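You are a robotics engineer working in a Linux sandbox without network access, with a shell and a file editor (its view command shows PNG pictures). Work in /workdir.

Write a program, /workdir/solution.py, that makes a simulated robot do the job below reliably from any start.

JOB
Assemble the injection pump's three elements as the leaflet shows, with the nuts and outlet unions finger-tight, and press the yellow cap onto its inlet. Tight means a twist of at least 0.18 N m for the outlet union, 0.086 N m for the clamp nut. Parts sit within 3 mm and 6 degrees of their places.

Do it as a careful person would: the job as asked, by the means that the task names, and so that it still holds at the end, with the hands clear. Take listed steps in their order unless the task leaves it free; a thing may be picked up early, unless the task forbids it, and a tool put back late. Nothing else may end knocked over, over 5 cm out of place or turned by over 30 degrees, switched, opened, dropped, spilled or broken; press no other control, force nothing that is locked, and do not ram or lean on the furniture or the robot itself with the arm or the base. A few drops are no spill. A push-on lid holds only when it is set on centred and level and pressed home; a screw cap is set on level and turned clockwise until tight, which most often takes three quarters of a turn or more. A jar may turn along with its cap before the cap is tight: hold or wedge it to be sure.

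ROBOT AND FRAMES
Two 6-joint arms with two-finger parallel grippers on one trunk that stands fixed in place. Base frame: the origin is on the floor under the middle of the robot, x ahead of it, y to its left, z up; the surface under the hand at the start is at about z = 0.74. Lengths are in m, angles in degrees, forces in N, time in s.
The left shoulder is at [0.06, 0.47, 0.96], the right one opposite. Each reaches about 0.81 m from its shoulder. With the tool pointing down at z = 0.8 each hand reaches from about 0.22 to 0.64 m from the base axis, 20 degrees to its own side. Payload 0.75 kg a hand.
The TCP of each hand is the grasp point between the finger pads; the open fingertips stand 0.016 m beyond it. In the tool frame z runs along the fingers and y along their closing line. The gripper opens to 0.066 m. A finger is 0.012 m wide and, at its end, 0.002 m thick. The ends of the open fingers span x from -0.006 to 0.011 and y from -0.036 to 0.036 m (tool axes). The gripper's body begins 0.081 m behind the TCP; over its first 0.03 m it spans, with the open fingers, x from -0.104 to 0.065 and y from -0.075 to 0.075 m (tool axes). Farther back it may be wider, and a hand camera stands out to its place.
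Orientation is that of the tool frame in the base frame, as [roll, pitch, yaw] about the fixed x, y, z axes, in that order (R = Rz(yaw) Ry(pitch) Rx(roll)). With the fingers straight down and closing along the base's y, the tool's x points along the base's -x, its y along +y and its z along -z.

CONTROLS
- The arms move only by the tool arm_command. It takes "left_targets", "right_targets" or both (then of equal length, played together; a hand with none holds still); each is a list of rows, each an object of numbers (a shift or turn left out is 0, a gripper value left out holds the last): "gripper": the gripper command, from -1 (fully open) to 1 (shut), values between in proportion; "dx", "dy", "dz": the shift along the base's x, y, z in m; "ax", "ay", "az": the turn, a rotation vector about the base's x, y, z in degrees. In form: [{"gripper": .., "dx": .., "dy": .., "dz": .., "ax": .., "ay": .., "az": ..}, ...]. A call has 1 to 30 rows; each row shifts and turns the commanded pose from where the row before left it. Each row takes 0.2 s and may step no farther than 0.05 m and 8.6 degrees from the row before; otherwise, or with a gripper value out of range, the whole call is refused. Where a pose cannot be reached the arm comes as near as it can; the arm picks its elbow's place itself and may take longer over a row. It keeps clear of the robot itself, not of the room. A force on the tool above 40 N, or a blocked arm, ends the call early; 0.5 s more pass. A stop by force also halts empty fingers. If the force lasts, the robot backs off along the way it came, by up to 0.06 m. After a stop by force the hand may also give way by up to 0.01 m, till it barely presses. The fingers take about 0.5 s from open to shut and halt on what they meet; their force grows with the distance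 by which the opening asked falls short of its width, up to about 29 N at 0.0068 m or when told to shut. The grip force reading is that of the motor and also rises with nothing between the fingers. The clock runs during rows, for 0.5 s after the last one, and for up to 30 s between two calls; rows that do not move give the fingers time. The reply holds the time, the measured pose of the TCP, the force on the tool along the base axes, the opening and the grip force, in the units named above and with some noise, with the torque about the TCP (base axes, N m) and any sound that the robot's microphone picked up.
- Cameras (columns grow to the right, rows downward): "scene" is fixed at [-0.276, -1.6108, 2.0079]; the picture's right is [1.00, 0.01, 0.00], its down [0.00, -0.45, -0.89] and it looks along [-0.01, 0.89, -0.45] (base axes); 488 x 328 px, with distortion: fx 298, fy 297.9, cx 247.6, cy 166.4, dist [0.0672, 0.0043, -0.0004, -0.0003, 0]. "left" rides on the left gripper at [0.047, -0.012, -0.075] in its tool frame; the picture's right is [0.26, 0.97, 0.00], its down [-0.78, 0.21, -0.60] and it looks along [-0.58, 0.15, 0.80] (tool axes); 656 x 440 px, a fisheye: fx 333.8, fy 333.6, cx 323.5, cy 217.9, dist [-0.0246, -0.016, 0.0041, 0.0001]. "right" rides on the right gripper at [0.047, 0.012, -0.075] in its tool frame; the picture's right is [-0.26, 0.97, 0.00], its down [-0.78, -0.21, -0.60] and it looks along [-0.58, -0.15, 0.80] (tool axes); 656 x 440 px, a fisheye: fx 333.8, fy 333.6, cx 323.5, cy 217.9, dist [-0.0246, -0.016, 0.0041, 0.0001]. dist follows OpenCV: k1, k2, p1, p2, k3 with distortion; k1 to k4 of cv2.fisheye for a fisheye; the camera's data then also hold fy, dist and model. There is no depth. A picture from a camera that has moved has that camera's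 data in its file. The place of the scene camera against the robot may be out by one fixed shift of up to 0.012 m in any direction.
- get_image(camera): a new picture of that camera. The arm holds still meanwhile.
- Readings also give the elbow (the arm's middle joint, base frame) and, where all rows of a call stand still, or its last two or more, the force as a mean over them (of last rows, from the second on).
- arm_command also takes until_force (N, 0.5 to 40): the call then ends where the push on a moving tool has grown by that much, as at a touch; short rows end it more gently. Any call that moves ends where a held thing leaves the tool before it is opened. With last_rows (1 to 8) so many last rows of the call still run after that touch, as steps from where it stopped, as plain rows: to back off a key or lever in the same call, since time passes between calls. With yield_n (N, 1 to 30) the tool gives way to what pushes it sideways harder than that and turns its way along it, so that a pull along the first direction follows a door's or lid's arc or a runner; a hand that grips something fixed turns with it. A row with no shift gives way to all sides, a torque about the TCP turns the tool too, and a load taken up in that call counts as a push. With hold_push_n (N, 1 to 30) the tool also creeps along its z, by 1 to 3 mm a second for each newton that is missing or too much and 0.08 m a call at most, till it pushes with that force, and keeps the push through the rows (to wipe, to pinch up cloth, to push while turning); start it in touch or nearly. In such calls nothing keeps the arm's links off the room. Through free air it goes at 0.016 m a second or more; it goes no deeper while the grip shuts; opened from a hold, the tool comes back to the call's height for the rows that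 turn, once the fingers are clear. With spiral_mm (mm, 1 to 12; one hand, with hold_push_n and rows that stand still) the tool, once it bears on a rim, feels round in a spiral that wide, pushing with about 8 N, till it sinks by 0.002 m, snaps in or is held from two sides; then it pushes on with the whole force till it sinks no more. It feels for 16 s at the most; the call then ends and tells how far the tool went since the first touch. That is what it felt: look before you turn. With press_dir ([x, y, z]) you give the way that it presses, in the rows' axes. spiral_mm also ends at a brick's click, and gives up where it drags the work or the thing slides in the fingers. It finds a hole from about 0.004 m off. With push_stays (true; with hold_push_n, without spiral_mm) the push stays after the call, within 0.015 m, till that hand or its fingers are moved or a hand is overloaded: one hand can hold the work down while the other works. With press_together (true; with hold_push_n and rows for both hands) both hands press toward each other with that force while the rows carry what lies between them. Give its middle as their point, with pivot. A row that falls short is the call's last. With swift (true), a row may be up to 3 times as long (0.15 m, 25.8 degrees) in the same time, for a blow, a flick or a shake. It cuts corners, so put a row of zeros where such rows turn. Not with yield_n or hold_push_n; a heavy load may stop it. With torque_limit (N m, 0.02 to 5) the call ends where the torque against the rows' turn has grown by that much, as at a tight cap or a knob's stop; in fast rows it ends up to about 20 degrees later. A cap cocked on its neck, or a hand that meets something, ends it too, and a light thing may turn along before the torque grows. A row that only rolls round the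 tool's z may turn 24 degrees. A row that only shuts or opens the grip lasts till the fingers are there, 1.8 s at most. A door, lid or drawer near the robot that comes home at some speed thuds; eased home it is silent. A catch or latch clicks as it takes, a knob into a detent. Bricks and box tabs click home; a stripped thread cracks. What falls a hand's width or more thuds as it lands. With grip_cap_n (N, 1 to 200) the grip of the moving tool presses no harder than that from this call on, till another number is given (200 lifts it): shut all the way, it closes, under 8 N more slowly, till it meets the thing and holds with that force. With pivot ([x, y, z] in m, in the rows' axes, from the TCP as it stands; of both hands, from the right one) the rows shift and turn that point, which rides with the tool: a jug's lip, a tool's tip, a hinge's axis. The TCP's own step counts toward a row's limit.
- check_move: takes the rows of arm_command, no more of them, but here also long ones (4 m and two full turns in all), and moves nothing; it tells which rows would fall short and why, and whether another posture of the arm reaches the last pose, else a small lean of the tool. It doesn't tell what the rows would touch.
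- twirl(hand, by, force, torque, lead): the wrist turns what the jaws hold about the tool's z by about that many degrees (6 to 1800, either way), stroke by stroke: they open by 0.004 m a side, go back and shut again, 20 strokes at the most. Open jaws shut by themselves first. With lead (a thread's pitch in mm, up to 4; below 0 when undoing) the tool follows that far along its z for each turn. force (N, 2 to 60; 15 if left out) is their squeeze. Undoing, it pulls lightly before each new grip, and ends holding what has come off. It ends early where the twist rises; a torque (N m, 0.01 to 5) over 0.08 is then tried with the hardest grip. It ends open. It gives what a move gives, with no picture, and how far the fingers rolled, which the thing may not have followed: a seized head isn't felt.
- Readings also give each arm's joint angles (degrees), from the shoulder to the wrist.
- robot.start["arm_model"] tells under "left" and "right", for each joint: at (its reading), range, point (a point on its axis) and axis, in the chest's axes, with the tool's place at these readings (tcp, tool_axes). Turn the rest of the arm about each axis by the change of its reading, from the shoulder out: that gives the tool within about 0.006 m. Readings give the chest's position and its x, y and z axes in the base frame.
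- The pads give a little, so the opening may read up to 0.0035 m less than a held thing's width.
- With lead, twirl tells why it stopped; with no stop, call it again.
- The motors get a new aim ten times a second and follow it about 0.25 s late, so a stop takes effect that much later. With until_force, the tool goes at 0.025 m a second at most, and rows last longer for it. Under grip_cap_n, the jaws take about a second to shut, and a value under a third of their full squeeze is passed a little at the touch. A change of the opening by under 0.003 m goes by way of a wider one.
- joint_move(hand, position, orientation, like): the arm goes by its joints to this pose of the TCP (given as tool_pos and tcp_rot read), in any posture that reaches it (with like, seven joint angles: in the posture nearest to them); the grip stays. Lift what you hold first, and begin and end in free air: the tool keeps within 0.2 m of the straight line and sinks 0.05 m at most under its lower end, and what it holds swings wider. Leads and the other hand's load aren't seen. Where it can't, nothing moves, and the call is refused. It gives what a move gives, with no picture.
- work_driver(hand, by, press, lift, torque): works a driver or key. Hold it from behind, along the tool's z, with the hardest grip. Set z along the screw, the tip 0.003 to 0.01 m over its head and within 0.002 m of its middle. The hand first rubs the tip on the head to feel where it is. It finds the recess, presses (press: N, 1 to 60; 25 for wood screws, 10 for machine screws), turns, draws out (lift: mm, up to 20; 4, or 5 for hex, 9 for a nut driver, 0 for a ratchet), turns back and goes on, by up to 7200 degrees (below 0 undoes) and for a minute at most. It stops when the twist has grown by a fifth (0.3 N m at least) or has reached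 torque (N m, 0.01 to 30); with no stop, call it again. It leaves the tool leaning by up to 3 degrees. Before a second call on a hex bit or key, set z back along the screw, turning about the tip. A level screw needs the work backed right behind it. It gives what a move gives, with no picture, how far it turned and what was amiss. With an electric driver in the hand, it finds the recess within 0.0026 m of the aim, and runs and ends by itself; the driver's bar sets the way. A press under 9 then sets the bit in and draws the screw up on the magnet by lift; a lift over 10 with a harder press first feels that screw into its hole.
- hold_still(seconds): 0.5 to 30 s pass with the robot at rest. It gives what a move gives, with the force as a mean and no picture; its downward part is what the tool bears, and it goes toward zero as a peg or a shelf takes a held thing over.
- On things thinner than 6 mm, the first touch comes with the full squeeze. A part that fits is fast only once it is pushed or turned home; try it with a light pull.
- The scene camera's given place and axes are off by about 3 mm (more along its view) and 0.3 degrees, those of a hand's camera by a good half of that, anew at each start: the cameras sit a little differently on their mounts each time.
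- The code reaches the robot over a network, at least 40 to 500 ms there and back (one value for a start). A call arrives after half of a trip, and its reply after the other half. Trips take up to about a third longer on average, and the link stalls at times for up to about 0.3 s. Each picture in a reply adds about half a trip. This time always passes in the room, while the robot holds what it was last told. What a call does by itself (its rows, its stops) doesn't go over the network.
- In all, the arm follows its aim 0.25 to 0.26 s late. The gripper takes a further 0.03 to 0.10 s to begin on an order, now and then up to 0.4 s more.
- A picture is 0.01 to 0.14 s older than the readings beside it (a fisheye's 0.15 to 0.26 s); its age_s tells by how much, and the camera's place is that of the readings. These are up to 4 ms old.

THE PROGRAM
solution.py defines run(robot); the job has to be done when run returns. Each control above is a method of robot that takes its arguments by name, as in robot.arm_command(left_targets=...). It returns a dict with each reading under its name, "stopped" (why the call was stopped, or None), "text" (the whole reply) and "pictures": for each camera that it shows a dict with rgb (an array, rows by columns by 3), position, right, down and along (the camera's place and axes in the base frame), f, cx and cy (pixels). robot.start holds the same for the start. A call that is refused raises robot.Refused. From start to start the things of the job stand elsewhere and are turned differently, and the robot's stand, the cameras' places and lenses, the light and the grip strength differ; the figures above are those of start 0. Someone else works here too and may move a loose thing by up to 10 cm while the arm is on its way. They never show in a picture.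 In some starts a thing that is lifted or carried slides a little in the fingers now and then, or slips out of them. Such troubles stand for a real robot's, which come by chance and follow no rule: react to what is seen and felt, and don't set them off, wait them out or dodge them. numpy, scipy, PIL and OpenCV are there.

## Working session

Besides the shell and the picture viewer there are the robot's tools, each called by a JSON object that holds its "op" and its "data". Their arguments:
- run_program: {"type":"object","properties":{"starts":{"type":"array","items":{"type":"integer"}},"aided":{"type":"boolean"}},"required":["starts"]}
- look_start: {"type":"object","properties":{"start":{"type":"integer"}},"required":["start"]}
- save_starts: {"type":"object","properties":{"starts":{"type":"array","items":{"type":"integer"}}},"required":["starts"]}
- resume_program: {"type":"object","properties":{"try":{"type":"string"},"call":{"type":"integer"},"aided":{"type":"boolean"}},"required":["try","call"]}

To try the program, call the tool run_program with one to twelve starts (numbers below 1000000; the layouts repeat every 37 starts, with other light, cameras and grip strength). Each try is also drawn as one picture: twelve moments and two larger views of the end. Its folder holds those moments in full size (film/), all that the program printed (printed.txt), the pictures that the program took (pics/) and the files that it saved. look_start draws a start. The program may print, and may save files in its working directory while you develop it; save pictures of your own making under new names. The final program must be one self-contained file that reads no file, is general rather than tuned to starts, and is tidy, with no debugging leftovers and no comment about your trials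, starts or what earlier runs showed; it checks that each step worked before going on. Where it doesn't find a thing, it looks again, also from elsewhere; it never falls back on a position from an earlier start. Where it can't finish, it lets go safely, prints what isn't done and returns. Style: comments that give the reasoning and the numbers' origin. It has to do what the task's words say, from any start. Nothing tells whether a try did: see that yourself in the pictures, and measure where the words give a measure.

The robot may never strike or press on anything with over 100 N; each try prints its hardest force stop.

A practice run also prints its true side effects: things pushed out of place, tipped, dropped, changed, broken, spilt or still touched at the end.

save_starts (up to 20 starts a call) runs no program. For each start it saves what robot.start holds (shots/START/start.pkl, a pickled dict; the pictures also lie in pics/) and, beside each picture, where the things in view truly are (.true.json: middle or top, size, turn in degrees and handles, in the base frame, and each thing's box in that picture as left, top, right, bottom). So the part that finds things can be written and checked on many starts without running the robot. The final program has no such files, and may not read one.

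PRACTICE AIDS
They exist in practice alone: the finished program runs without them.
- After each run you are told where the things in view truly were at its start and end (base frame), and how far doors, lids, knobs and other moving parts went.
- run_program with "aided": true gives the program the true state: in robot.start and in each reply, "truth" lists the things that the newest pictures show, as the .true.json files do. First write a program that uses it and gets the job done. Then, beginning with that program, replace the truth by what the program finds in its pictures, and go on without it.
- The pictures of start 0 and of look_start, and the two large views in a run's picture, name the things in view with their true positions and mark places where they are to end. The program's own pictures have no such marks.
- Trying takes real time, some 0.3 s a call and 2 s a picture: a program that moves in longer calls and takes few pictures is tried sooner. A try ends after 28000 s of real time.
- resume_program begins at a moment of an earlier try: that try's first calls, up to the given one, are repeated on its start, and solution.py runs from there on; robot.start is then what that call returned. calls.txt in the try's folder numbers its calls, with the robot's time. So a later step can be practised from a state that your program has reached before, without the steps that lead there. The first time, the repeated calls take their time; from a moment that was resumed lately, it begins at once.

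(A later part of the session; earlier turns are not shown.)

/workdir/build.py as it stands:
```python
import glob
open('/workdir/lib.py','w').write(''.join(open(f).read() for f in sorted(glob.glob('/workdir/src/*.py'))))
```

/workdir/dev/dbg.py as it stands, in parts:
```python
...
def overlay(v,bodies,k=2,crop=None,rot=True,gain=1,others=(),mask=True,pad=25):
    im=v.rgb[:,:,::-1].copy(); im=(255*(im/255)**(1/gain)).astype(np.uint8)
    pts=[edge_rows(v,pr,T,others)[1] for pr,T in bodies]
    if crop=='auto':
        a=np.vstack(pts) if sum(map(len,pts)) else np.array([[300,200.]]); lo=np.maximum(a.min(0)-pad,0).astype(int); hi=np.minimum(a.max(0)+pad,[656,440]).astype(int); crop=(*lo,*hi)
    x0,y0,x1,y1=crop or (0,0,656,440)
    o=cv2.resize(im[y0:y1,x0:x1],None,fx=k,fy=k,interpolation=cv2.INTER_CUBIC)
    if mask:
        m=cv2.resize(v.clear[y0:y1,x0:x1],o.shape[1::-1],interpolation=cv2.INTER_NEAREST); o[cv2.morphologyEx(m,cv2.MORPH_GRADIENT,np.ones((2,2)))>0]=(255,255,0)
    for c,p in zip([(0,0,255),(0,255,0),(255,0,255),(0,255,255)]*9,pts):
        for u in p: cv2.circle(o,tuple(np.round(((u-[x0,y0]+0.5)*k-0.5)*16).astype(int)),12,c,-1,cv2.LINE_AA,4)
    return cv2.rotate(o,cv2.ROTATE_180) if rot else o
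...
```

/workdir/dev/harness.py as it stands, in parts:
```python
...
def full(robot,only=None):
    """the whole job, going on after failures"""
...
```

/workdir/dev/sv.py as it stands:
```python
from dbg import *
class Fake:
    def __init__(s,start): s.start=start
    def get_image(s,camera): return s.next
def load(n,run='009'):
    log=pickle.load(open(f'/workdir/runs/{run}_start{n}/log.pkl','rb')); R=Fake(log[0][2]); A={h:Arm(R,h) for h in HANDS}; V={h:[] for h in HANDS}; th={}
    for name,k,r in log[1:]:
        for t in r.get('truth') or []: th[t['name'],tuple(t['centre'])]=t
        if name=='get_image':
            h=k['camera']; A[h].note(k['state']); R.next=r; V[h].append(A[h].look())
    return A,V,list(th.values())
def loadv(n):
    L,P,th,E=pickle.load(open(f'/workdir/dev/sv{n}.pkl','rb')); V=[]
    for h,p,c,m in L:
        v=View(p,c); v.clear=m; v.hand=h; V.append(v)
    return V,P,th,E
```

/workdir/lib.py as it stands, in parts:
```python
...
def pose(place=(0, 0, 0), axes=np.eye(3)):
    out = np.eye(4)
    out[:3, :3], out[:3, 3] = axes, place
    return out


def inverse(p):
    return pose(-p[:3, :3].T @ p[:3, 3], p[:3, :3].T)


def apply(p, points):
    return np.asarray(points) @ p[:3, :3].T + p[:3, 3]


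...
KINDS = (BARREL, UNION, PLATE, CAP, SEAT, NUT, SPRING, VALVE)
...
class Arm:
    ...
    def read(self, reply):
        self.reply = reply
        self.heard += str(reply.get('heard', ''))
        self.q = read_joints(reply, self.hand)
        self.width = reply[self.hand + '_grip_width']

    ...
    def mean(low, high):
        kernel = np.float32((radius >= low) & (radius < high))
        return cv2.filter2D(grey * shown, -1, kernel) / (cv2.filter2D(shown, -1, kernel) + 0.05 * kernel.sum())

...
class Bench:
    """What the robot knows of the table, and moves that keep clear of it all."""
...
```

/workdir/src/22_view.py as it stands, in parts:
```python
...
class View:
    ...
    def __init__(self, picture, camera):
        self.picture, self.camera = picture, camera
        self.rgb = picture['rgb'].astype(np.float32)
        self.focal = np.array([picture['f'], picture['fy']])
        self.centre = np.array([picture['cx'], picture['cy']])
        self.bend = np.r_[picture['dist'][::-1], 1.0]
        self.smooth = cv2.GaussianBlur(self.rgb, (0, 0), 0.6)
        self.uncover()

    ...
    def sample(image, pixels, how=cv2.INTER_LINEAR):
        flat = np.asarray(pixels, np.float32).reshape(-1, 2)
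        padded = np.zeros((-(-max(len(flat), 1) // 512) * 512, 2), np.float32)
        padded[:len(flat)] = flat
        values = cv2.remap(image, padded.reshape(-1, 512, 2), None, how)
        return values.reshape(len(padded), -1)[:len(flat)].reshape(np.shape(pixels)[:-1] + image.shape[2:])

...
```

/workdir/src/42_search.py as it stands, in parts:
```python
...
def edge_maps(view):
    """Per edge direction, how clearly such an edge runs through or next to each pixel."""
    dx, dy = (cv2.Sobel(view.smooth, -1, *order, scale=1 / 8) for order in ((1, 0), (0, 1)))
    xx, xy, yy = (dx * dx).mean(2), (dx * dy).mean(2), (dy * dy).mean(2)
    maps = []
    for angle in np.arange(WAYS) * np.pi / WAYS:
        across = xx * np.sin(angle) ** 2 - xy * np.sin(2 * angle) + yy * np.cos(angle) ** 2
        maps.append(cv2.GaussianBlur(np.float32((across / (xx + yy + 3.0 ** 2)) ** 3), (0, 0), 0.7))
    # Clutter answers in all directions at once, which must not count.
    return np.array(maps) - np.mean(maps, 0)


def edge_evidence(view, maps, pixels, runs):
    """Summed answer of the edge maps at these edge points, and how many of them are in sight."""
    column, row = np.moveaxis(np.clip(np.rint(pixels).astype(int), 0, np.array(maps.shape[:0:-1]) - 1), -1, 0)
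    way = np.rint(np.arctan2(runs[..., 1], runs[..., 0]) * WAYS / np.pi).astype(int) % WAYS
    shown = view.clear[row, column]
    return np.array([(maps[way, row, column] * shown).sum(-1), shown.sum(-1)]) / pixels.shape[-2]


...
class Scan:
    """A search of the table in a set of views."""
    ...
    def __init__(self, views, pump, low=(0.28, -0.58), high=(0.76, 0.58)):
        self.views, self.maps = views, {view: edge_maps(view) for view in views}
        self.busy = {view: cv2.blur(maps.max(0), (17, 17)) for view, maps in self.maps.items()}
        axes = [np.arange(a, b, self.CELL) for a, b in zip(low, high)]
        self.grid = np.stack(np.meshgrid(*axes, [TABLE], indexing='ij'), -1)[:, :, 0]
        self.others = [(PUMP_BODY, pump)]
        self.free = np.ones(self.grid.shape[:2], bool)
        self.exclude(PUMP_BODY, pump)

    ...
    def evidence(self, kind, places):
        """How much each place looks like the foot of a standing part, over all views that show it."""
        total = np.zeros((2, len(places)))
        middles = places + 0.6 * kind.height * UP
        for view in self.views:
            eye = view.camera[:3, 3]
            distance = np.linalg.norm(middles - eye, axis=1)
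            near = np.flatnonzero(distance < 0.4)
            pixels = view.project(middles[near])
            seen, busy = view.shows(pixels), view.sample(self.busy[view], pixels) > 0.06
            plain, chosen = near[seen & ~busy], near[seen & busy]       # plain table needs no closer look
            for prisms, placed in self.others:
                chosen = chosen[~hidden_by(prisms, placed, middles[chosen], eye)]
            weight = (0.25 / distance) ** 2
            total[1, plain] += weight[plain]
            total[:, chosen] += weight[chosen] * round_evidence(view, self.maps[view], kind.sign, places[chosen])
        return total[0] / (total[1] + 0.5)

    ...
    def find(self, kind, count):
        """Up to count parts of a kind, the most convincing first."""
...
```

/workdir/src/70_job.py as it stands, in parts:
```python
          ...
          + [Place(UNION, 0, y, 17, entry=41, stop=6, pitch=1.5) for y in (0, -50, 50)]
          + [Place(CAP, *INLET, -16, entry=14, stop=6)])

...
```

{"op": "resume_program", "data": {"try": "010_start0", "call": 75, "aided": true}}

```text
start 0: the program ran to its end; ended at 213 s after 31 calls; force stops 0; side effects: none; picture: runs/037_start0/film.png
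truly, at the start (base frame, m): flanged barrel middle [0.65, 0.363, 0.776], turned -90.0 degrees; valve seat middle [0.453, 0.29, 0.751], turned -72.0 degrees; delivery valve middle [0.495, 0.353, 0.759], turned -90.0 degrees; delivery spring middle [0.498, -0.182, 0.755], turned -103.0 degrees; flanged barrel middle [0.65, 0.305, 0.776], turned -90.0 degrees; valve seat middle [0.529, 0.255, 0.751], turned -97.0 degrees; delivery valve middle [0.495, 0.295, 0.759], turned -90.0 degrees; delivery spring middle [0.495, -0.239, 0.755], turned -89.0 degrees; flanged barrel middle [0.65, 0.247, 0.776], turned -90.0 degrees; valve seat middle [0.443, 0.117, 0.751], turned -79.0 degrees; delivery valve middle [0.495, 0.237, 0.759], turned -90.0 degrees; delivery spring middle [0.503, -0.289, 0.755], turned -84.0 degrees; clamp plate middle [0.65, -0.28, 0.759], turned -90.0 degrees; outlet union middle [0.676, -0.125, 0.769], turned -80.0 degrees; outlet union middle [0.575, -0.222, 0.769], turned -90.0 degrees; outlet union middle [0.578, -0.331, 0.769], turned -101.0 degrees
truly, at the end (base frame, m): flanged barrel middle [0.65, 0.363, 0.776], turned -90.0 degrees; valve seat middle [0.453, 0.29, 0.751], turned -72.0 degrees; delivery valve middle [0.495, 0.353, 0.759], turned -90.0 degrees; delivery spring middle [0.498, -0.182, 0.755], turned -103.0 degrees; flanged barrel middle [0.65, 0.305, 0.776], turned -90.0 degrees; valve seat middle [0.529, 0.255, 0.751], turned -97.0 degrees; delivery valve middle [0.495, 0.295, 0.759], turned -90.0 degrees; delivery spring middle [0.495, -0.239, 0.755], turned -89.0 degrees; flanged barrel middle [0.65, 0.247, 0.776], turned -90.0 degrees; valve seat middle [0.443, 0.117, 0.751], turned -79.0 degrees; delivery valve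 middle [0.495, 0.237, 0.759], turned -90.0 degrees; clamp plate middle [0.65, -0.28, 0.759], turned -90.0 degrees; outlet union middle [0.676, -0.125, 0.769], turned -80.0 degrees; outlet union middle [0.575, -0.222, 0.769], turned -90.0 degrees; outlet union middle [0.578, -0.331, 0.769], turned -101.0 degrees; clamp nut middle [0.431, -0.354, 0.746], turned -76.0 degrees
resumed from 010_start0/ck_survey.pkl 0.9
built 1
wall 79 (robot 77) cpu 2 calls 106 pics 4
```

```bash
cd /workdir; grep -v "== ck" runs/037_start0/notes.txt
```

```text
75 ----- dust cap
75 plan 12.41
77 fetch left dust cap 12.41 15.00 -38.33
81 inspect [0.2 -0.7 -0.8 0.0 0.0 0.0] 0.84 81 T[1.0 1.3 0.7] y-112 t0 z-123
82 hone [2.2 0.6 -0.5 -0.2 -0.3 -0.2]
83 hone [0.1 0.7 -1.1 -0.2 0.3 -0.2]
85 closed 19.00 [0.0 -0.7 1.1 0.2 -0.3 0.2]
88 in hand [0.9 0.3 0.0 0.6 -0.3 0.0] 0.80 72 T[-0.7 1.2 1.3] y-112 t0 z-83
92 in hand [-0.2 0.2 0.1 0.5 0.3 0.0] 0.74 72 T-
92 pump [-0.1 -0.1 -0.2 0.0 0.0 0.0] 0.80 190
92 hone [-0.6 -1.2 -5.1 -0.5 0.0 0.1]
93 hone [-1.7 1.0 -3.2 0.0 0.1 -0.1]
94 hone [1.1 -0.4 2.3 -0.6 -0.8 0.1]
95 hone [-0.4 -0.2 0.9 -0.5 -0.3 0.1]
96   at 4.00 [0.2 -0.2 7.0 0.0 0.0]
98 pressed 3 
100 !! arm_command snap None []
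100 pressed 6 snap
103 heard snap
105 pump [-0.2 -0.1 -0.2 0.0 0.0 0.0] 0.79 256
105 locate [-0.3 0.4 1.5 0.7 -0.3 0.0] 0.81 81 T-
```

```bash
cd /workdir; sed -i 's/Place(CAP, \*INLET, -16, entry=14, stop=6)/Place(CAP, *INLET, -15, entry=13, stop=5)/' src/70_job.py; python3 - <<'EOF'
def sub(f,a,b,n=1):
    s=open(f).read(); assert s.count(a)>=1,(f,a); open(f,'w').write(s.replace(a,b,n))
sub('src/22_view.py',"self.rgb = picture['rgb'].astype(np.float32)","self.rgb = picture['rgb']")
sub('src/22_view.py',"cv2.GaussianBlur(self.rgb, (0, 0), 0.6)","cv2.GaussianBlur(np.float32(self.rgb), (0, 0), 0.6)")
sub('src/42_search.py',"return np.array(maps) - np.mean(maps, 0)","return np.int8(np.rint(100 * (np.array(maps) - np.mean(maps, 0))))")
sub('src/42_search.py',"how clearly such an edge runs through or next to each pixel.","how clearly (in per cent) such an edge runs through or next to each pixel.")
sub('src/42_search.py',"(maps[way, row, column] * shown).sum(-1), shown","(maps[way, row, column] * shown).sum(-1) / 100, shown")
sub('src/42_search.py',"cv2.blur(maps.max(0), (17, 17))","cv2.blur(np.uint8(maps.max(0)), (17, 17))")
sub('src/42_search.py',"view.sample(self.busy[view], pixels) > 0.06","view.sample(self.busy[view], pixels) > 6")
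s=open('dev/dbg.py').read().replace("im=v.rgb[:,:,::-1].copy()","im=np.float32(v.rgb[:,:,::-1])"); open('dev/dbg.py','w').write(s)
EOF
python3 build.py; cat > dev/t32.py <<'EOF'
import resource,time
from sv import *
print('base',resource.getrusage(0).ru_maxrss//1024)
for n in range(10):
    V,P,th,E=loadv(n); t=time.time(); S=Scan(V,P); F=[S.find(k,k.count) for k in KINDS]
    err=[min([np.linalg.norm(apply(inverse(P),p.pose[:3,3])[:2]+[0.565,0.03]-t_['centre'][:2]) for t_ in th if t_['name'].split()[-1]==p.kind.name.split()[-1]]) for f in F for p in f]
    print(n,len(V),[len(f) for f in F],'%.1f'%(max(err)*1000),'%.1fs'%(time.time()-t),resource.getrusage(0).ru_maxrss//1024); del S,V
EOF
cd dev; python3 t32.py; free -m
```

```text
base 77
0 22 [3, 3, 1, 1, 3, 2, 3, 3] 4.6 22.4s 309
1 22 [3, 3, 1, 1, 3, 2, 3, 3] 2.4 29.6s 309
2 22 [3, 3, 1, 1, 3, 2, 3, 3] 2.7 17.2s 309
3 22 [3, 3, 1, 1, 3, 2, 3, 2] 3.2 20.7s 309
4 22 [3, 3, 1, 1, 3, 2, 3, 3] 1.7 16.3s 309
5 22 [3, 3, 1, 1, 3, 2, 3, 3] 2.8 16.9s 309
6 22 [3, 3, 1, 1, 3, 2, 3, 3] 3.1 17.0s 309
7 22 [3, 3, 1, 1, 3, 2, 3, 3] 5.0 17.5s 309
8 22 [3, 3, 1, 1, 3, 2, 3, 3] 3.8 14.2s 309
9 22 [3, 3, 1, 1, 3, 2, 3, 3] 2.7 13.3s 309
               total        used        free      shared  buff/cache   available
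Mem:            3987         305        3383          13         525        3681
Swap:              0           0           0
```

```bash
cd /workdir; cat >> dev/harness.py <<'EOF'
_search=Bench.search
def search(self,views):
    import fcntl
    with open('/tmp/search%d.lock'%(os.getpid()%3),'w') as f:
        fcntl.flock(f,fcntl.LOCK_EX); return _search(self,views)
Bench.search=search
EOF
cat > solution.py <<'EOF'
import sys; sys.path[:0]=['/workdir','/workdir/dev']
from harness import *
def run(robot): full(robot)
EOF
df -h /workdir | tail -1; du -sh runs
```

```text
/dev/vda        252G  2.8G   79G   4% /
1.1G	runs
```

{"op": "run_program", "data": {"starts": [1,2,3,4,5,6,7,8,9,10,11,12], "aided": true}}

```text
start 1: the program ran to its end; ended at 3355 s after 1831 calls; force stops 2, the hardest at 40 N; side effects: none; picture: runs/038_start1/film.png
truly, at the start (base frame, m): flanged barrel middle [0.65, 0.363, 0.776], turned -90.0 degrees; valve seat middle [0.551, 0.361, 0.751], turned -93.0 degrees; delivery valve middle [0.495, 0.353, 0.759], turned -90.0 degrees; delivery spring middle [0.488, -0.183, 0.755], turned -84.0 degrees; flanged barrel middle [0.65, 0.305, 0.776], turned -90.0 degrees; valve seat middle [0.443, 0.211, 0.751], turned -110.0 degrees; delivery valve middle [0.495, 0.295, 0.759], turned -90.0 degrees; delivery spring middle [0.503, -0.245, 0.755], turned -83.0 degrees; flanged barrel middle [0.65, 0.247, 0.776], turned -90.0 degrees; valve seat middle [0.564, 0.237, 0.751], turned -118.0 degrees; delivery valve middle [0.495, 0.237, 0.759], turned -90.0 degrees; delivery spring middle [0.491, -0.3, 0.755], turned -83.0 degrees; clamp plate middle [0.65, -0.28, 0.759], turned -90.0 degrees; outlet union middle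 [0.582, -0.195, 0.769], turned -71.0 degrees; outlet union middle [0.594, -0.276, 0.769], turned -83.0 degrees; outlet union middle [0.569, -0.329, 0.769], turned -93.0 degrees
truly, at the end (base frame, m): delivery valve middle [0.408, 0.046, 0.746], turned 51.0 degrees; clamp plate middle [0.565, 0.03, 0.873], turned -90.0 degrees; outlet union middle [0.351, -0.01, 0.753], turned 95.0 degrees; outlet union middle [0.565, 0.03, 0.909], turned -41.0 degrees; outlet union middle [0.565, 0.08, 0.909], turned -118.0 degrees; dust cap middle [0.544, 0.455, 0.748], turned -95.0 degrees
clamp nut at y = -90 mm: stopped in row 15 (right hand): the held thing left the tool; the commanded pose is now the measured one
clamp nut at y = -90 mm: stopped in row 9 (right hand): the force on the tool passed its limit at 40 N (the readings are from after the stop); the commanded pose is now the measured one
clamp nut at y = -90 mm: the clamp nut is no longer where it was
clamp nut at y = -90 mm: no clamp nut was found
clamp nut at y = -90 mm: no clamp nut was found
FAILED clamp nut at y = -90 mm Trouble('the clamp nut at y = -90 mm could not be fitted')
clamp nut at y = 90 mm: no clamp nut was found
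clamp nut at y = 90 mm: no clamp nut was found
clamp nut at y = 90 mm: no clamp nut was found
clamp nut at y = 90 mm: no clamp nut was found
clamp nut at y = 90 mm: no clamp nut was found
FAILED clamp nut at y = 90 mm Trouble('the clamp nut at y = 90 mm could not be fitted')
delivery valve at y = -50 mm: a pose is out of reach
delivery valve at y = -50 mm: the delivery valve is no longer where it was
delivery valve at y = -50 mm: the delivery valve is no longer where it was
delivery valve at y = -50 mm: the delivery valve is no longer where it was
delivery valve at y = -50 mm: the delivery valve is no longer where it was
FAILED delivery valve at y = -50 mm Trouble('the delivery valve at y = -50 mm could not be fitted')
outlet union at y = 50 mm: stopped in row 4 (left hand): the force on the tool passed its limit at 40 N (the readings are from after the stop); the commanded pose is now the measured one
outlet union at y = 50 mm: stopped (left hand): the held thing left the tool; the commanded pose is now the measured one
outlet union at y = 50 mm: the outlet union is no longer where it was
outlet union at y = 50 mm: no outlet union was found
outlet union at y = 50 mm: no outlet union was found
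FAILED outlet union at y = 50 mm Trouble('the outlet union at y = 50 mm could not be fitted')
built 12
wall 5406 (robot 5122) cpu 224 calls 1831 pics 401

start 2: the program ran to its end; ended at 4400 s after 2148 calls; force stops 1, the hardest at 40 N; side effects: none; picture: runs/038_start2/film.png
truly, at the start (base frame, m): flanged barrel middle [0.65, 0.363, 0.776], turned -90.0 degrees; delivery valve middle [0.495, 0.353, 0.759], turned -90.0 degrees; delivery spring middle [0.487, -0.206, 0.755], turned -89.0 degrees; flanged barrel middle [0.65, 0.305, 0.776], turned -90.0 degrees; delivery valve middle [0.495, 0.295, 0.759], turned -90.0 degrees; delivery spring middle [0.501, -0.259, 0.755], turned -94.0 degrees; flanged barrel middle [0.65, 0.247, 0.776], turned -90.0 degrees; valve seat middle [0.545, 0.208, 0.751], turned -97.0 degrees; delivery valve middle [0.495, 0.237, 0.759], turned -90.0 degrees; delivery spring middle [0.492, -0.296, 0.755], turned -97.0 degrees; clamp plate middle [0.65, -0.28, 0.759], turned -90.0 degrees; outlet union middle [0.443, -0.076, 0.769], turned -74.0 degrees; outlet union middle [0.595, -0.205, 0.769], turned -71.0 degrees; outlet union middle [0.465, -0.359, 0.769], turned -87.0 degrees; clamp nut middle [0.552, -0.295, 0.746], turned -115.0 degrees
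truly, at the end (base frame, m): flanged barrel middle [0.565, 0.03, 0.858], turned -90.0 degrees; flanged barrel middle [0.565, 0.08, 0.858], turned -90.0 degrees; clamp plate middle [0.565, 0.03, 0.873], turned -90.0 degrees; outlet union middle [0.565, 0.03, 0.909], turned -63.0 degrees; outlet union middle [0.565, 0.08, 0.909], turned -154.0 degrees; outlet union middle [0.565, -0.02, 0.909], turned -44.0 degrees; clamp nut middle [0.565, 0.12, 0.881], turned -83.0 degrees; dust cap middle [0.507, 0.102, 0.855], turned -134.0 degrees
outlet union at y = 0 mm: the outlet union does not come tight
outlet union at y = 0 mm: the outlet union does not go in
outlet union at y = 0 mm: the outlet union does not go in
outlet union at y = 0 mm: the outlet union does not go in
outlet union at y = 0 mm: the outlet union does not go in
FAILED outlet union at y = 0 mm Trouble('the outlet union at y = 0 mm could not be fitted')
outlet union at y = -50 mm: stopped in row 4 (right hand): the force on the tool passed its limit at 40 N (the readings are from after the stop); the commanded pose is now the measured one
outlet union at y = -50 mm: the outlet union does not go in
outlet union at y = -50 mm: the outlet union does not go in
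outlet union at y = -50 mm: the outlet union does not go in
outlet union at y = -50 mm: the outlet union does not go in
FAILED outlet union at y = -50 mm Trouble('the outlet union at y = -50 mm could not be fitted')
built 17
wall 8628 (robot 8352) cpu 260 calls 2148 pics 353

start 3: the program ran to its end; ended at 3525 s after 2078 calls; force stops 1, the hardest at 40 N; side effects: none; picture: runs/038_start3/film.png
truly, at the start (base frame, m): flanged barrel middle [0.65, 0.363, 0.776], turned -90.0 degrees; valve seat middle [0.443, 0.368, 0.751], turned -72.0 degrees; delivery spring middle [0.497, -0.22, 0.755], turned -89.0 degrees; flanged barrel middle [0.65, 0.305, 0.776], turned -90.0 degrees; valve seat middle [0.547, 0.335, 0.751], turned -101.0 degrees; delivery valve middle [0.495, 0.295, 0.759], turned -90.0 degrees; delivery spring middle [0.494, -0.272, 0.755], turned -96.0 degrees; flanged barrel middle [0.65, 0.247, 0.776], turned -90.0 degrees; valve seat middle [0.559, 0.26, 0.751], turned -123.0 degrees; delivery spring middle [0.495, -0.308, 0.755], turned -90.0 degrees; clamp plate middle [0.65, -0.28, 0.759], turned -90.0 degrees; outlet union middle [0.448, -0.084, 0.769], turned -75.0 degrees; outlet union middle [0.561, -0.241, 0.769], turned -113.0 degrees; outlet union middle [0.575, -0.317, 0.769], turned -64.0 degrees; clamp nut middle [0.455, -0.359, 0.746], turned -54.0 degrees; dust cap middle [0.598, 0.463, 0.748], turned -100.0 degrees
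truly, at the end (base frame, m): flanged barrel middle [0.565, -0.02, 0.858], turned -91.0 degrees; delivery valve middle [0.401, 0.01, 0.746], turned -127.0 degrees; flanged barrel middle [0.565, 0.08, 0.858], turned -90.0 degrees; valve seat middle [0.565, 0.08, 0.885], turned -85.0 degrees; clamp plate middle [0.673, -0.008, 0.743], turned -79.0 degrees; outlet union middle [0.565, 0.03, 0.909], turned -57.0 degrees; outlet union middle [0.383, -0.119, 0.769], turned -61.0 degrees; outlet union middle [0.565, -0.02, 0.909], turned -96.0 degrees; clamp nut middle [0.512, -0.363, 0.746], turned -81.0 degrees; clamp nut middle [0.455, -0.359, 0.746], turned -54.0 degrees; dust cap middle [0.383, 0.019, 0.751], turned -148.0 degrees
clamp plate: the plate was not seen above the pump
clamp plate: stopped in row 5 (right hand): the held thing left the tool; the commanded pose is now the measured one
clamp plate: no clamp plate was found
clamp plate: no clamp plate was found
clamp plate: no clamp plate was found
FAILED clamp plate Trouble('the clamp plate could not be fitted')
delivery valve at y = -50 mm: a pose is out of reach
delivery valve at y = -50 mm: the delivery valve is no longer where it was
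delivery valve at y = 50 mm: no delivery valve was found
delivery valve at y = 50 mm: no delivery valve was found
delivery valve at y = 50 mm: no delivery valve can be gripped
delivery valve at y = 50 mm: no delivery valve can be gripped
delivery valve at y = 50 mm: no delivery valve can be gripped
FAILED delivery valve at y = 50 mm Trouble('the delivery valve at y = 50 mm could not be fitted')
outlet union at y = 0 mm: stopped in row 4 (left hand): the force on the tool passed its limit at 40 N (the readings are from after the stop); the commanded pose is now the measured one
outlet union at y = 0 mm: the outlet union does not go in
outlet union at y = 0 mm: the outlet union does not go in
outlet union at y = 0 mm: the outlet union does not go in
outlet union at y = 0 mm: the outlet union does not go in
FAILED outlet union at y = 0 mm Trouble('the outlet union at y = 0 mm could not be fitted')
dust cap: a pose is out of reach
dust cap: the dust cap is no longer where it was
dust cap: the dust cap is no longer where it was
dust cap: the dust cap is no longer where it was
dust cap: the outlet union is no longer where it was
FAILED dust cap Trouble('the dust cap could not be fitted')
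built 11
wall 5690 (robot 5260) cpu 364 calls 2078 pics 478

start 4: the program ran to its end; ended at 5142 s after 2670 calls; force stops 0; side effects: none; picture: runs/038_start4/film.png
truly, at the start (base frame, m): flanged barrel middle [0.65, 0.363, 0.776], turned -90.0 degrees; valve seat middle [0.552, 0.343, 0.751], turned -76.0 degrees; delivery valve middle [0.495, 0.353, 0.759], turned -90.0 degrees; delivery spring middle [0.504, -0.183, 0.755], turned -93.0 degrees; flanged barrel middle [0.65, 0.305, 0.776], turned -90.0 degrees; valve seat middle [0.455, 0.253, 0.751], turned -83.0 degrees; delivery valve middle [0.495, 0.295, 0.759], turned -90.0 degrees; delivery spring middle [0.488, -0.221, 0.755], turned -95.0 degrees; flanged barrel middle [0.65, 0.247, 0.776], turned -90.0 degrees; valve seat middle [0.54, 0.225, 0.751], turned -79.0 degrees; delivery valve middle [0.495, 0.237, 0.759], turned -90.0 degrees; delivery spring middle [0.488, -0.258, 0.755], turned -95.0 degrees; clamp plate middle [0.65, -0.28, 0.759], turned -90.0 degrees; outlet union middle [0.585, -0.217, 0.769], turned -91.0 degrees; outlet union middle [0.585, -0.265, 0.769], turned -106.0 degrees; outlet union middle [0.547, -0.33, 0.769], turned -103.0 degrees
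truly, at the end (base frame, m): flanged barrel middle [0.565, 0.03, 0.858], turned -90.0 degrees; delivery valve middle [0.399, -0.015, 0.746], turned 25.0 degrees; clamp plate middle [0.564, 0.03, 0.873], turned -90.0 degrees; outlet union middle [0.585, -0.217, 0.769], turned -91.0 degrees; outlet union middle [0.379, 0.024, 0.769], turned -174.0 degrees
clamp nut at y = -90 mm: stopped in row 15 (right hand): the held thing left the tool; the commanded pose is now the measured one
clamp nut at y = -90 mm: the clamp nut does not come tight
clamp nut at y = -90 mm: no clamp nut was found
clamp nut at y = -90 mm: no clamp nut was found
clamp nut at y = -90 mm: no clamp nut was found
FAILED clamp nut at y = -90 mm Trouble('the clamp nut at y = -90 mm could not be fitted')
clamp nut at y = 90 mm: no clamp nut was found
clamp nut at y = 90 mm: no clamp nut was found
clamp nut at y = 90 mm: no clamp nut was found
clamp nut at y = 90 mm: no clamp nut was found
clamp nut at y = 90 mm: no clamp nut was found
FAILED clamp nut at y = 90 mm Trouble('the clamp nut at y = 90 mm could not be fitted')
delivery valve at y = -50 mm: a pose is out of reach
delivery valve at y = -50 mm: the delivery valve is no longer where it was
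delivery valve at y = 50 mm: no delivery valve was found
delivery valve at y = 50 mm: no delivery valve was found
delivery valve at y = 50 mm: no delivery valve was found
delivery valve at y = 50 mm: no delivery valve was found
delivery valve at y = 50 mm: no delivery valve was found
FAILED delivery valve at y = 50 mm Trouble('the delivery valve at y = 50 mm could not be fitted')
outlet union at y = 0 mm: the outlet union does not come tight
outlet union at y = 0 mm: the outlet union does not go in
outlet union at y = 0 mm: the outlet union does not go in
outlet union at y = 0 mm: the outlet union does not go in
outlet union at y = 0 mm: the outlet union does not go in
FAILED outlet union at y = 0 mm Trouble('the outlet union at y = 0 mm could not be fitted')
built 11
wall 7924 (robot 7541) cpu 338 calls 2670 pics 574

start 5: the program ran to its end; ended at 3755 s after 2103 calls; force stops 1, the hardest at 40 N; side effects: none; picture: runs/038_start5/film.png
truly, at the start (base frame, m): flanged barrel middle [0.65, 0.363, 0.776], turned -90.0 degrees; valve seat middle [0.457, 0.366, 0.751], turned -77.0 degrees; delivery valve middle [0.495, 0.353, 0.759], turned -90.0 degrees; delivery spring middle [0.487, -0.209, 0.755], turned -96.0 degrees; flanged barrel middle [0.65, 0.305, 0.776], turned -90.0 degrees; valve seat middle [0.574, 0.318, 0.751], turned -70.0 degrees; delivery valve middle [0.495, 0.295, 0.759], turned -90.0 degrees; delivery spring middle [0.497, -0.259, 0.755], turned -79.0 degrees; flanged barrel middle [0.65, 0.247, 0.776], turned -90.0 degrees; valve seat middle [0.555, 0.261, 0.751], turned -52.0 degrees; delivery valve middle [0.495, 0.237, 0.759], turned -90.0 degrees; delivery spring middle [0.503, -0.298, 0.755],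 turned -85.0 degrees; clamp plate middle [0.65, -0.28, 0.759], turned -90.0 degrees; outlet union middle [0.449, -0.099, 0.769], turned -94.0 degrees; outlet union middle [0.554, -0.223, 0.769], turned -122.0 degrees; outlet union middle [0.579, -0.319, 0.769], turned -94.0 degrees
truly, at the end (base frame, m): clamp plate middle [0.566, 0.03, 0.873], turned -90.0 degrees; outlet union middle [0.565, 0.03, 0.909], turned -125.0 degrees; outlet union middle [0.431, 0.103, 0.753], turned -32.0 degrees; outlet union middle [0.444, 0.019, 0.753], turned 48.0 degrees; clamp nut middle [0.565, 0.12, 0.881], turned 5.0 degrees; clamp nut middle [0.565, -0.06, 0.889], turned -53.0 degrees; dust cap middle [0.47, 0.423, 0.748], turned -114.0 degrees
barrel at y = 0 mm: stopped in row 14 (left hand): the held thing left the tool; the commanded pose is now the measured one
clamp nut at y = -90 mm: stopped in row 11 (right hand): the held thing left the tool; the commanded pose is now the measured one
clamp nut at y = -90 mm: the clamp nut does not go in
clamp nut at y = -90 mm: the clamp nut does not go in
clamp nut at y = -90 mm: the clamp nut does not go in
clamp nut at y = -90 mm: the clamp nut does not go in
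FAILED clamp nut at y = -90 mm Trouble('the clamp nut at y = -90 mm could not be fitted')
clamp nut at y = 90 mm: stopped in row 15 (left hand): the held thing left the tool; the commanded pose is now the measured one
clamp nut at y = 90 mm: the clamp nut is no longer where it was
clamp nut at y = 90 mm: no clamp nut was found
clamp nut at y = 90 mm: the clamp nut is no longer where it was
clamp nut at y = 90 mm: no clamp nut was found
FAILED clamp nut at y = 90 mm Trouble('the clamp nut at y = 90 mm could not be fitted')
outlet union at y = 0 mm: stopped in row 4 (left hand): the force on the tool passed its limit at 40 N (the readings are from after the stop); the commanded pose is now the measured one
outlet union at y = 0 mm: the outlet union does not go in
outlet union at y = 0 mm: the outlet union is no longer where it was
outlet union at y = 0 mm: stopped in row 12 (left hand): the held thing left the tool; the commanded pose is now the measured one
outlet union at y = 0 mm: no outlet union was found
FAILED outlet union at y = 0 mm Trouble('the outlet union at y = 0 mm could not be fitted')
outlet union at y = -50 mm: no outlet union was found
outlet union at y = -50 mm: no outlet union was found
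outlet union at y = -50 mm: no outlet union was found
outlet union at y = -50 mm: no outlet union was found
outlet union at y = -50 mm: no outlet union was found
FAILED outlet union at y = -50 mm Trouble('the outlet union at y = -50 mm could not be fitted')
built 13
wall 5583 (robot 5278) cpu 266 calls 2103 pics 471

start 6: the program crashed; ended at 2631 s after 1468 calls; force stops 0; side effects: inject spring0 is still touched; picture: runs/038_start6/film.png
truly, at the start (base frame, m): flanged barrel middle [0.65, 0.363, 0.776], turned -90.0 degrees; valve seat middle [0.459, 0.301, 0.751], turned -68.0 degrees; delivery valve middle [0.495, 0.353, 0.759], turned -90.0 degrees; delivery spring middle [0.5, -0.212, 0.755], turned -83.0 degrees; flanged barrel middle [0.65, 0.305, 0.776], turned -90.0 degrees; valve seat middle [0.466, 0.202, 0.751], turned -95.0 degrees; delivery valve middle [0.495, 0.295, 0.759], turned -90.0 degrees; delivery spring middle [0.498, -0.264, 0.755], turned -95.0 degrees; flanged barrel middle [0.65, 0.247, 0.776], turned -90.0 degrees; valve seat middle [0.649, 0.187, 0.751], turned -118.0 degrees; delivery valve middle [0.495, 0.237, 0.759], turned -90.0 degrees; delivery spring middle [0.495, -0.297, 0.755], turned -86.0 degrees; clamp plate middle [0.65, -0.28, 0.759], turned -90.0 degrees; outlet union middle [0.586, -0.185, 0.769], turned -74.0 degrees; outlet union middle [0.579, -0.258, 0.769], turned -84.0 degrees; outlet union middle [0.442, -0.356, 0.769], turned -116.0 degrees
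truly, at the end (base frame, m): flanged barrel middle [0.565, -0.02, 0.858], turned -90.0 degrees; valve seat middle [0.565, 0.03, 0.885], turned -35.0 degrees; delivery valve middle [0.565, -0.021, 0.896], turned -157.0 degrees; delivery spring middle [0.383, 0.015, 0.75], turned -32.0 degrees; flanged barrel middle [0.565, 0.03, 0.858], turned -90.0 degrees; valve seat middle [0.565, -0.02, 0.885], turned -154.0 degrees; delivery valve middle [0.565, 0.03, 0.896], turned -58.0 degrees; delivery spring middle [0.498, -0.264, 0.755], turned -95.0 degrees; flanged barrel middle [0.565, 0.08, 0.858], turned -90.0 degrees; valve seat middle [0.566, 0.079, 0.885], turned -92.0 degrees; delivery valve middle [0.566, 0.079, 0.896], turned -137.0 degrees; delivery spring middle [0.495, -0.297, 0.755], turned -86.0 degrees; clamp plate middle [0.565, 0.029, 0.873], turned -90.0 degrees; outlet union middle [0.579, -0.258, 0.769], turned -84.0 degrees; outlet union middle [0.442, -0.356, 0.769], turned -116.0 degrees; clamp nut middle [0.565, -0.06, 0.892], turned -123.0 degrees
way there; nothing moved
delivery spring at y = 0 mm: a move was refused: it found no way there; nothing moved
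FAILED delivery spring at y = 0 mm Trouble('the delivery spring at y = 0 mm could not be fitted')
wall 4112 (robot 3867) cpu 165 calls 1468 pics 293
Traceback (most recent call last):
  File "/workdir/lib.py", line 686, in order
    self.read(control(**arguments))
              ~~~~~~~^^^^^^^^^^^^^
  File "/workdir/dev/harness.py", line 17, in g
    try: r=f(**k)
           ~^^^^^
Refused: it found no way there; nothing moved

During handling of the above exception, another exception occurred:

Traceback (most recent call last):
  File "solution.py", line 3, in run
    def run(robot): full(robot)
                    ~~~~^^^^^^^
  File "/workdir/dev/harness.py", line 117, in full
    for a in B.arms.values(): B.park(a)
                              ~~~~~~^^^
  File "/workdir/lib.py", line 1090, in park
    self.travel(arm, pose(SHOULDER[arm.hand] * [0, 0.9, 0] + [0.28, 0, TABLE + 0.29], leaning(0, 0)))
    ~~~~~~~~~~~^^^^^^^^^^^^^^^^^^^^^^^^^^^^^^^^^^^^^^^^^^^^^^^^^^^^^^^^^^^^^^^^^^^^^^^^^^^^^^^^^^^^^^
  File "/workdir/lib.py", line 1116, in travel
    arm.follow(path)
    ~~~~~~~~~~^^^^^^
  File "/workdir/lib.py", line 752, in follow
    self.play(self.aims_for(path))
    ~~~~~~~~~^^^^^^^^^^^^^^^^^^^^^
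  File "/workdir/lib.py", line 709, in play
    self.rest()
    ~~~~~~~~~^^
  File "/workdir/lib.py", line 704, in rest
    self.jump(self.q - self.statics(self.q)[0])
    ~~~~~~~~~^^^^^^^^^^^^^^^^^^^^^^^^^^^^^^^^^^
  File "/workdir/lib.py", line 698, in jump
    self.order(self.robot.joint_move, hand=self.hand, position=list(tool[:3, 3]), orientation=list(angles),
    ~~~~~~~~~~^^^^^^^^^^^^^^^^^^^^^^^^^^^^^^^^^^^^^^^^^^^^^^^^^^^^^^^^^^^^^^^^^^^^^^^^^^^^^^^^^^^^^^^^^^^^^
  File "/workdir/lib.py", line 688, in order
    raise Trouble('a move was refused: %s' % refusal)
lib.Trouble: a move was refused: it found no way there; nothing moved

start 7: the program ran to its end; ended at 2814 s after 1555 calls; force stops 1, the hardest at 42 N; side effects: none; picture: runs/038_start7/film.png
truly, at the start (base frame, m): flanged barrel middle [0.65, 0.363, 0.776], turned -90.0 degrees; valve seat middle [0.54, 0.36, 0.751], turned -60.0 degrees; delivery valve middle [0.495, 0.353, 0.759], turned -90.0 degrees; delivery spring middle [0.496, -0.192, 0.755], turned -94.0 degrees; flanged barrel middle [0.65, 0.305, 0.776], turned -90.0 degrees; valve seat middle [0.555, 0.288, 0.751], turned -107.0 degrees; delivery valve middle [0.495, 0.295, 0.759], turned -90.0 degrees; delivery spring middle [0.495, -0.265, 0.755], turned -85.0 degrees; flanged barrel middle [0.65, 0.247, 0.776], turned -90.0 degrees; valve seat middle [0.594, 0.235, 0.751], turned -93.0 degrees; delivery valve middle [0.495, 0.237, 0.759], turned -90.0 degrees; delivery spring middle [0.491, -0.32, 0.755], turned -89.0 degrees; clamp plate middle [0.65, -0.28, 0.759], turned -90.0 degrees; outlet union middle [0.444, -0.164, 0.769], turned -96.0 degrees; outlet union middle [0.596, -0.232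, 0.769], turned -93.0 degrees; outlet union middle [0.575, -0.298, 0.769], turned -71.0 degrees
truly, at the end (base frame, m): valve seat middle [0.566, 0.079, 0.885], turned -123.0 degrees; flanged barrel middle [0.565, 0.03, 0.858], turned -89.0 degrees; delivery valve middle [0.352, 0.004, 0.746], turned 153.0 degrees; flanged barrel middle [0.565, 0.08, 0.858], turned -90.0 degrees; clamp plate middle [0.566, 0.03, 0.873], turned -90.0 degrees; outlet union middle [0.565, 0.03, 0.909], turned -125.0 degrees; outlet union middle [0.4, 0.062, 0.753], turned 3.0 degrees; clamp nut middle [0.565, 0.12, 0.881], turned -112.0 degrees; dust cap middle [0.507, 0.102, 0.855], turned -144.0 degrees
delivery valve at y = 0 mm: a pose is out of reach
delivery valve at y = 0 mm: the delivery valve is no longer where it was
delivery valve at y = 50 mm: the delivery valve is no longer where it was
delivery valve at y = 50 mm: the delivery valve is no longer where it was
delivery valve at y = 50 mm: the delivery valve is no longer where it was
delivery valve at y = 50 mm: the delivery valve is no longer where it was
delivery valve at y = 50 mm: the delivery valve is no longer where it was
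FAILED delivery valve at y = 50 mm Trouble('the delivery valve at y = 50 mm could not be fitted')
outlet union at y = 0 mm: the outlet union is no longer where it was
outlet union at y = 0 mm: stopped in row 4 (left hand): the force on the tool passed its limit at 42 N (the readings are from after the stop); the commanded pose is now the measured one
outlet union at y = 0 mm: the outlet union does not go in
outlet union at y = 0 mm: the outlet union does not go in
outlet union at y = 0 mm: the outlet union does not go in
FAILED outlet union at y = 0 mm Trouble('the outlet union at y = 0 mm could not be fitted')
built 15
wall 5415 (robot 5180) cpu 212 calls 1555 pics 267

start 8: the program ran to its end; ended at 4355 s after 2445 calls; force stops 1, the hardest at 40 N; side effects: none; picture: runs/038_start8/film.png
truly, at the start (base frame, m): flanged barrel middle [0.65, 0.363, 0.776], turned -90.0 degrees; valve seat middle [0.455, 0.375, 0.751], turned -54.0 degrees; delivery spring middle [0.487, -0.197, 0.755], turned -85.0 degrees; flanged barrel middle [0.65, 0.305, 0.776], turned -90.0 degrees; valve seat middle [0.44, 0.306, 0.751], turned -63.0 degrees; delivery valve middle [0.495, 0.295, 0.759], turned -90.0 degrees; delivery spring middle [0.5, -0.226, 0.755], turned -82.0 degrees; flanged barrel middle [0.65, 0.247, 0.776], turned -90.0 degrees; valve seat middle [0.451, 0.145, 0.751], turned -90.0 degrees; delivery valve middle [0.495, 0.237, 0.759], turned -90.0 degrees; delivery spring middle [0.503, -0.299, 0.755], turned -88.0 degrees; clamp plate middle [0.65, -0.28, 0.759], turned -90.0 degrees; outlet union middle [0.594, -0.196, 0.769], turned -93.0 degrees; outlet union middle [0.451, -0.139, 0.769], turned -54.0 degrees; outlet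 union middle [0.584, -0.33, 0.769], turned -115.0 degrees; clamp nut middle [0.433, -0.311, 0.746], turned -111.0 degrees
truly, at the end (base frame, m): delivery spring middle [0.69, 0.179, 0.746], turned 136.0 degrees; flanged barrel middle [0.565, 0.03, 0.858], turned -90.0 degrees; flanged barrel middle [0.565, 0.08, 0.858], turned -91.0 degrees; clamp plate middle [0.564, 0.03, 0.873], turned -90.0 degrees; outlet union middle [0.565, 0.08, 0.909], turned -120.0 degrees; outlet union middle [0.565, -0.02, 0.909], turned -99.0 degrees; outlet union middle [0.565, 0.03, 0.909], turned -122.0 degrees; dust cap middle [0.507, 0.102, 0.855], turned -117.0 degrees
clamp nut at y = -90 mm: stopped (right hand): the held thing left the tool; the commanded pose is now the measured one
clamp nut at y = -90 mm: the clamp nut does not come tight
clamp nut at y = -90 mm: no clamp nut was found
clamp nut at y = -90 mm: no clamp nut was found
clamp nut at y = -90 mm: no clamp nut was found
FAILED clamp nut at y = -90 mm Trouble('the clamp nut at y = -90 mm could not be fitted')
clamp nut at y = 90 mm: no clamp nut was found
clamp nut at y = 90 mm: no clamp nut was found
clamp nut at y = 90 mm: no clamp nut was found
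clamp nut at y = 90 mm: no clamp nut was found
clamp nut at y = 90 mm: no clamp nut was found
FAILED clamp nut at y = 90 mm Trouble('the clamp nut at y = 90 mm could not be fitted')
outlet union at y = 0 mm: stopped in row 4 (left hand): the force on the tool passed its limit at 40 N (the readings are from after the stop); the commanded pose is now the measured one
outlet union at y = 0 mm: the outlet union does not go in
outlet union at y = 0 mm: the outlet union does not go in
outlet union at y = 0 mm: the outlet union does not go in
outlet union at y = 0 mm: the outlet union does not go in
FAILED outlet union at y = 0 mm Trouble('the outlet union at y = 0 mm could not be fitted')
built 16
wall 7374 (robot 7014) cpu 304 calls 2445 pics 446

start 9: the program ran to its end; ended at 3609 s after 1966 calls; force stops 0; side effects: none; picture: runs/038_start9/film.png
truly, at the start (base frame, m): flanged barrel middle [0.65, 0.363, 0.776], turned -90.0 degrees; valve seat middle [0.551, 0.346, 0.751], turned -89.0 degrees; delivery valve middle [0.495, 0.353, 0.759], turned -90.0 degrees; delivery spring middle [0.503, -0.197, 0.755], turned -97.0 degrees; flanged barrel middle [0.65, 0.305, 0.776], turned -90.0 degrees; valve seat middle [0.455, 0.242, 0.751], turned -85.0 degrees; delivery valve middle [0.495, 0.295, 0.759], turned -90.0 degrees; delivery spring middle [0.499, -0.258, 0.755], turned -91.0 degrees; flanged barrel middle [0.65, 0.247, 0.776], turned -90.0 degrees; valve seat middle [0.481, 0.2, 0.751], turned -59.0 degrees; delivery valve middle [0.495, 0.237, 0.759], turned -90.0 degrees; delivery spring middle [0.488, -0.294, 0.755], turned -97.0 degrees; clamp plate middle [0.65, -0.28, 0.759], turned -90.0 degrees; outlet union middle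 [0.558, -0.216, 0.769], turned -74.0 degrees; outlet union middle [0.544, -0.275, 0.769], turned -94.0 degrees; outlet union middle [0.539, -0.326, 0.769], turned -86.0 degrees
truly, at the end (base frame, m): delivery spring middle [0.641, 0.136, 0.746], turned 139.0 degrees; flanged barrel middle [0.565, 0.03, 0.858], turned -90.0 degrees; flanged barrel middle [0.565, 0.08, 0.858], turned -91.0 degrees; clamp plate middle [0.565, 0.03, 0.873], turned -90.0 degrees; outlet union middle [0.565, 0.08, 0.909], turned -117.0 degrees; outlet union middle [0.35, -0.036, 0.753], turned -93.0 degrees; outlet union middle [0.565, 0.03, 0.909], turned -94.0 degrees; dust cap middle [0.507, 0.102, 0.855], turned -134.0 degrees
clamp nut at y = 90 mm: the clamp nut is no longer where it was
delivery spring at y = 50 mm: the delivery spring is not in its place
delivery spring at y = -50 mm: no delivery spring was found
delivery spring at y = -50 mm: no delivery spring was found
delivery spring at y = -50 mm: no delivery spring was found
delivery spring at y = -50 mm: no delivery spring was found
delivery spring at y = -50 mm: no delivery spring was found
FAILED delivery spring at y = -50 mm Trouble('the delivery spring at y = -50 mm could not be fitted')
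outlet union at y = 0 mm: the outlet union does not come tight
outlet union at y = 0 mm: the outlet union does not go in
outlet union at y = 0 mm: the outlet union does not go in
outlet union at y = 0 mm: the outlet union is no longer where it was
outlet union at y = 0 mm: the outlet union does not go in
FAILED outlet union at y = 0 mm Trouble('the outlet union at y = 0 mm could not be fitted')
outlet union at y = 50 mm: the outlet union is no longer where it was
built 16
wall 6453 (robot 6135) cpu 264 calls 1966 pics 394

start 10: the program ran to its end; ended at 3055 s after 1957 calls; force stops 0; side effects: none; picture: runs/038_start10/film.png
truly, at the start (base frame, m): flanged barrel middle [0.65, 0.363, 0.776], turned -90.0 degrees; valve seat middle [0.573, 0.333, 0.751], turned -93.0 degrees; delivery valve middle [0.495, 0.353, 0.759], turned -90.0 degrees; delivery spring middle [0.493, -0.202, 0.755], turned -86.0 degrees; flanged barrel middle [0.65, 0.305, 0.776], turned -90.0 degrees; valve seat middle [0.56, 0.277, 0.751], turned -84.0 degrees; delivery spring middle [0.499, -0.239, 0.755], turned -90.0 degrees; flanged barrel middle [0.65, 0.247, 0.776], turned -90.0 degrees; valve seat middle [0.591, 0.225, 0.751], turned -115.0 degrees; clamp plate middle [0.65, -0.28, 0.759], turned -90.0 degrees; outlet union middle [0.576, -0.204, 0.769], turned -122.0 degrees; outlet union middle [0.582, -0.282, 0.769], turned -98.0 degrees; outlet union middle [0.454, -0.36, 0.769], turned -101.0 degrees; dust cap middle [0.462, 0.328, 0.748], turned -84.0 degrees
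truly, at the end (base frame, m): flanged barrel middle [0.711, 0.327, 0.755], turned 167.0 degrees; valve seat middle [0.573, 0.333, 0.751], turned -93.0 degrees; delivery valve middle [0.495, 0.353, 0.759], turned -90.0 degrees; flanged barrel middle [0.565, 0.03, 0.858], turned -91.0 degrees; clamp plate middle [0.565, 0.03, 0.873], turned -90.0 degrees; outlet union middle [0.565, -0.02, 0.909], turned -163.0 degrees; outlet union middle [0.565, 0.03, 0.909], turned -127.0 degrees; outlet union middle [0.454, -0.36, 0.769], turned -101.0 degrees; dust cap middle [0.507, 0.102, 0.855], turned -140.0 degrees
barrel at y = -50 mm: stopped in row 14 (left hand): the held thing left the tool; the commanded pose is now the measured one
barrel at y = 50 mm: no barrel was found
barrel at y = 50 mm: no barrel was found
barrel at y = 50 mm: no barrel was found
barrel at y = 50 mm: no barrel was found
barrel at y = 50 mm: no barrel was found
FAILED barrel at y = 50 mm Trouble('the barrel at y = 50 mm could not be fitted')
clamp nut at y = -90 mm: stopped in row 4 (right hand): the held thing left the tool; the commanded pose is now the measured one
clamp nut at y = -90 mm: stopped in row 11 (right hand): the held thing left the tool; the commanded pose is now the measured one
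clamp nut at y = -90 mm: no clamp nut was found
clamp nut at y = -90 mm: no clamp nut was found
clamp nut at y = -90 mm: no clamp nut was found
FAILED clamp nut at y = -90 mm Trouble('the clamp nut at y = -90 mm could not be fitted')
clamp nut at y = 90 mm: no clamp nut was found
clamp nut at y = 90 mm: no clamp nut was found
clamp nut at y = 90 mm: no clamp nut was found
clamp nut at y = 90 mm: no clamp nut was found
clamp nut at y = 90 mm: no clamp nut was found
FAILED clamp nut at y = 90 mm Trouble('the clamp nut at y = 90 mm could not be fitted')
dust cap: the dust cap is not in its place
built 12
wall 4902 (robot 4616) cpu 238 calls 1957 pics 451

start 11: the program ran to its end; ended at 3004 s after 1652 calls; force stops 2, the hardest at 40 N; side effects: none; picture: runs/038_start11/film.png
truly, at the start (base frame, m): flanged barrel middle [0.65, 0.363, 0.776], turned -90.0 degrees; valve seat middle [0.446, 0.301, 0.751], turned -65.0 degrees; delivery valve middle [0.495, 0.353, 0.759], turned -90.0 degrees; delivery spring middle [0.494, -0.206, 0.755], turned -88.0 degrees; flanged barrel middle [0.65, 0.305, 0.776], turned -90.0 degrees; valve seat middle [0.445, 0.187, 0.751], turned -110.0 degrees; delivery spring middle [0.488, -0.269, 0.755], turned -97.0 degrees; flanged barrel middle [0.65, 0.247, 0.776], turned -90.0 degrees; valve seat middle [0.519, 0.197, 0.751], turned -83.0 degrees; delivery valve middle [0.495, 0.237, 0.759], turned -90.0 degrees; delivery spring middle [0.486, -0.301, 0.755], turned -90.0 degrees; clamp plate middle [0.65, -0.28, 0.759], turned -90.0 degrees; outlet union middle [0.581, -0.172, 0.769], turned -93.0 degrees; outlet union middle [0.587, -0.275, 0.769], turned -108.0 degrees; outlet union middle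 [0.586, -0.339, 0.769], turned -102.0 degrees; clamp nut middle [0.452, -0.404, 0.746], turned -103.0 degrees
truly, at the end (base frame, m): delivery spring middle [0.355, 0.111, 0.746], turned -7.0 degrees; clamp plate middle [0.565, 0.03, 0.873], turned -90.0 degrees; outlet union middle [0.325, 0.041, 0.753], turned 37.0 degrees; clamp nut middle [0.452, -0.404, 0.746], turned -103.0 degrees; clamp nut middle [0.651, -0.408, 0.746], turned -89.0 degrees; dust cap middle [0.602, 0.439, 0.748], turned -54.0 degrees
clamp plate: the plate was not seen above the pump
clamp plate: stopped in row 17 (right hand): the held thing left the tool; the commanded pose is now the measured one
clamp plate: no clamp plate was found
clamp plate: no clamp plate was found
clamp plate: no clamp plate was found
FAILED clamp plate Trouble('the clamp plate could not be fitted')
delivery spring at y = -50 mm: a pose is out of reach
delivery spring at y = -50 mm: the delivery spring is no longer where it was
delivery spring at y = -50 mm: the jaws did not close on the delivery spring as they should
delivery spring at y = -50 mm: the delivery spring is no longer where it was
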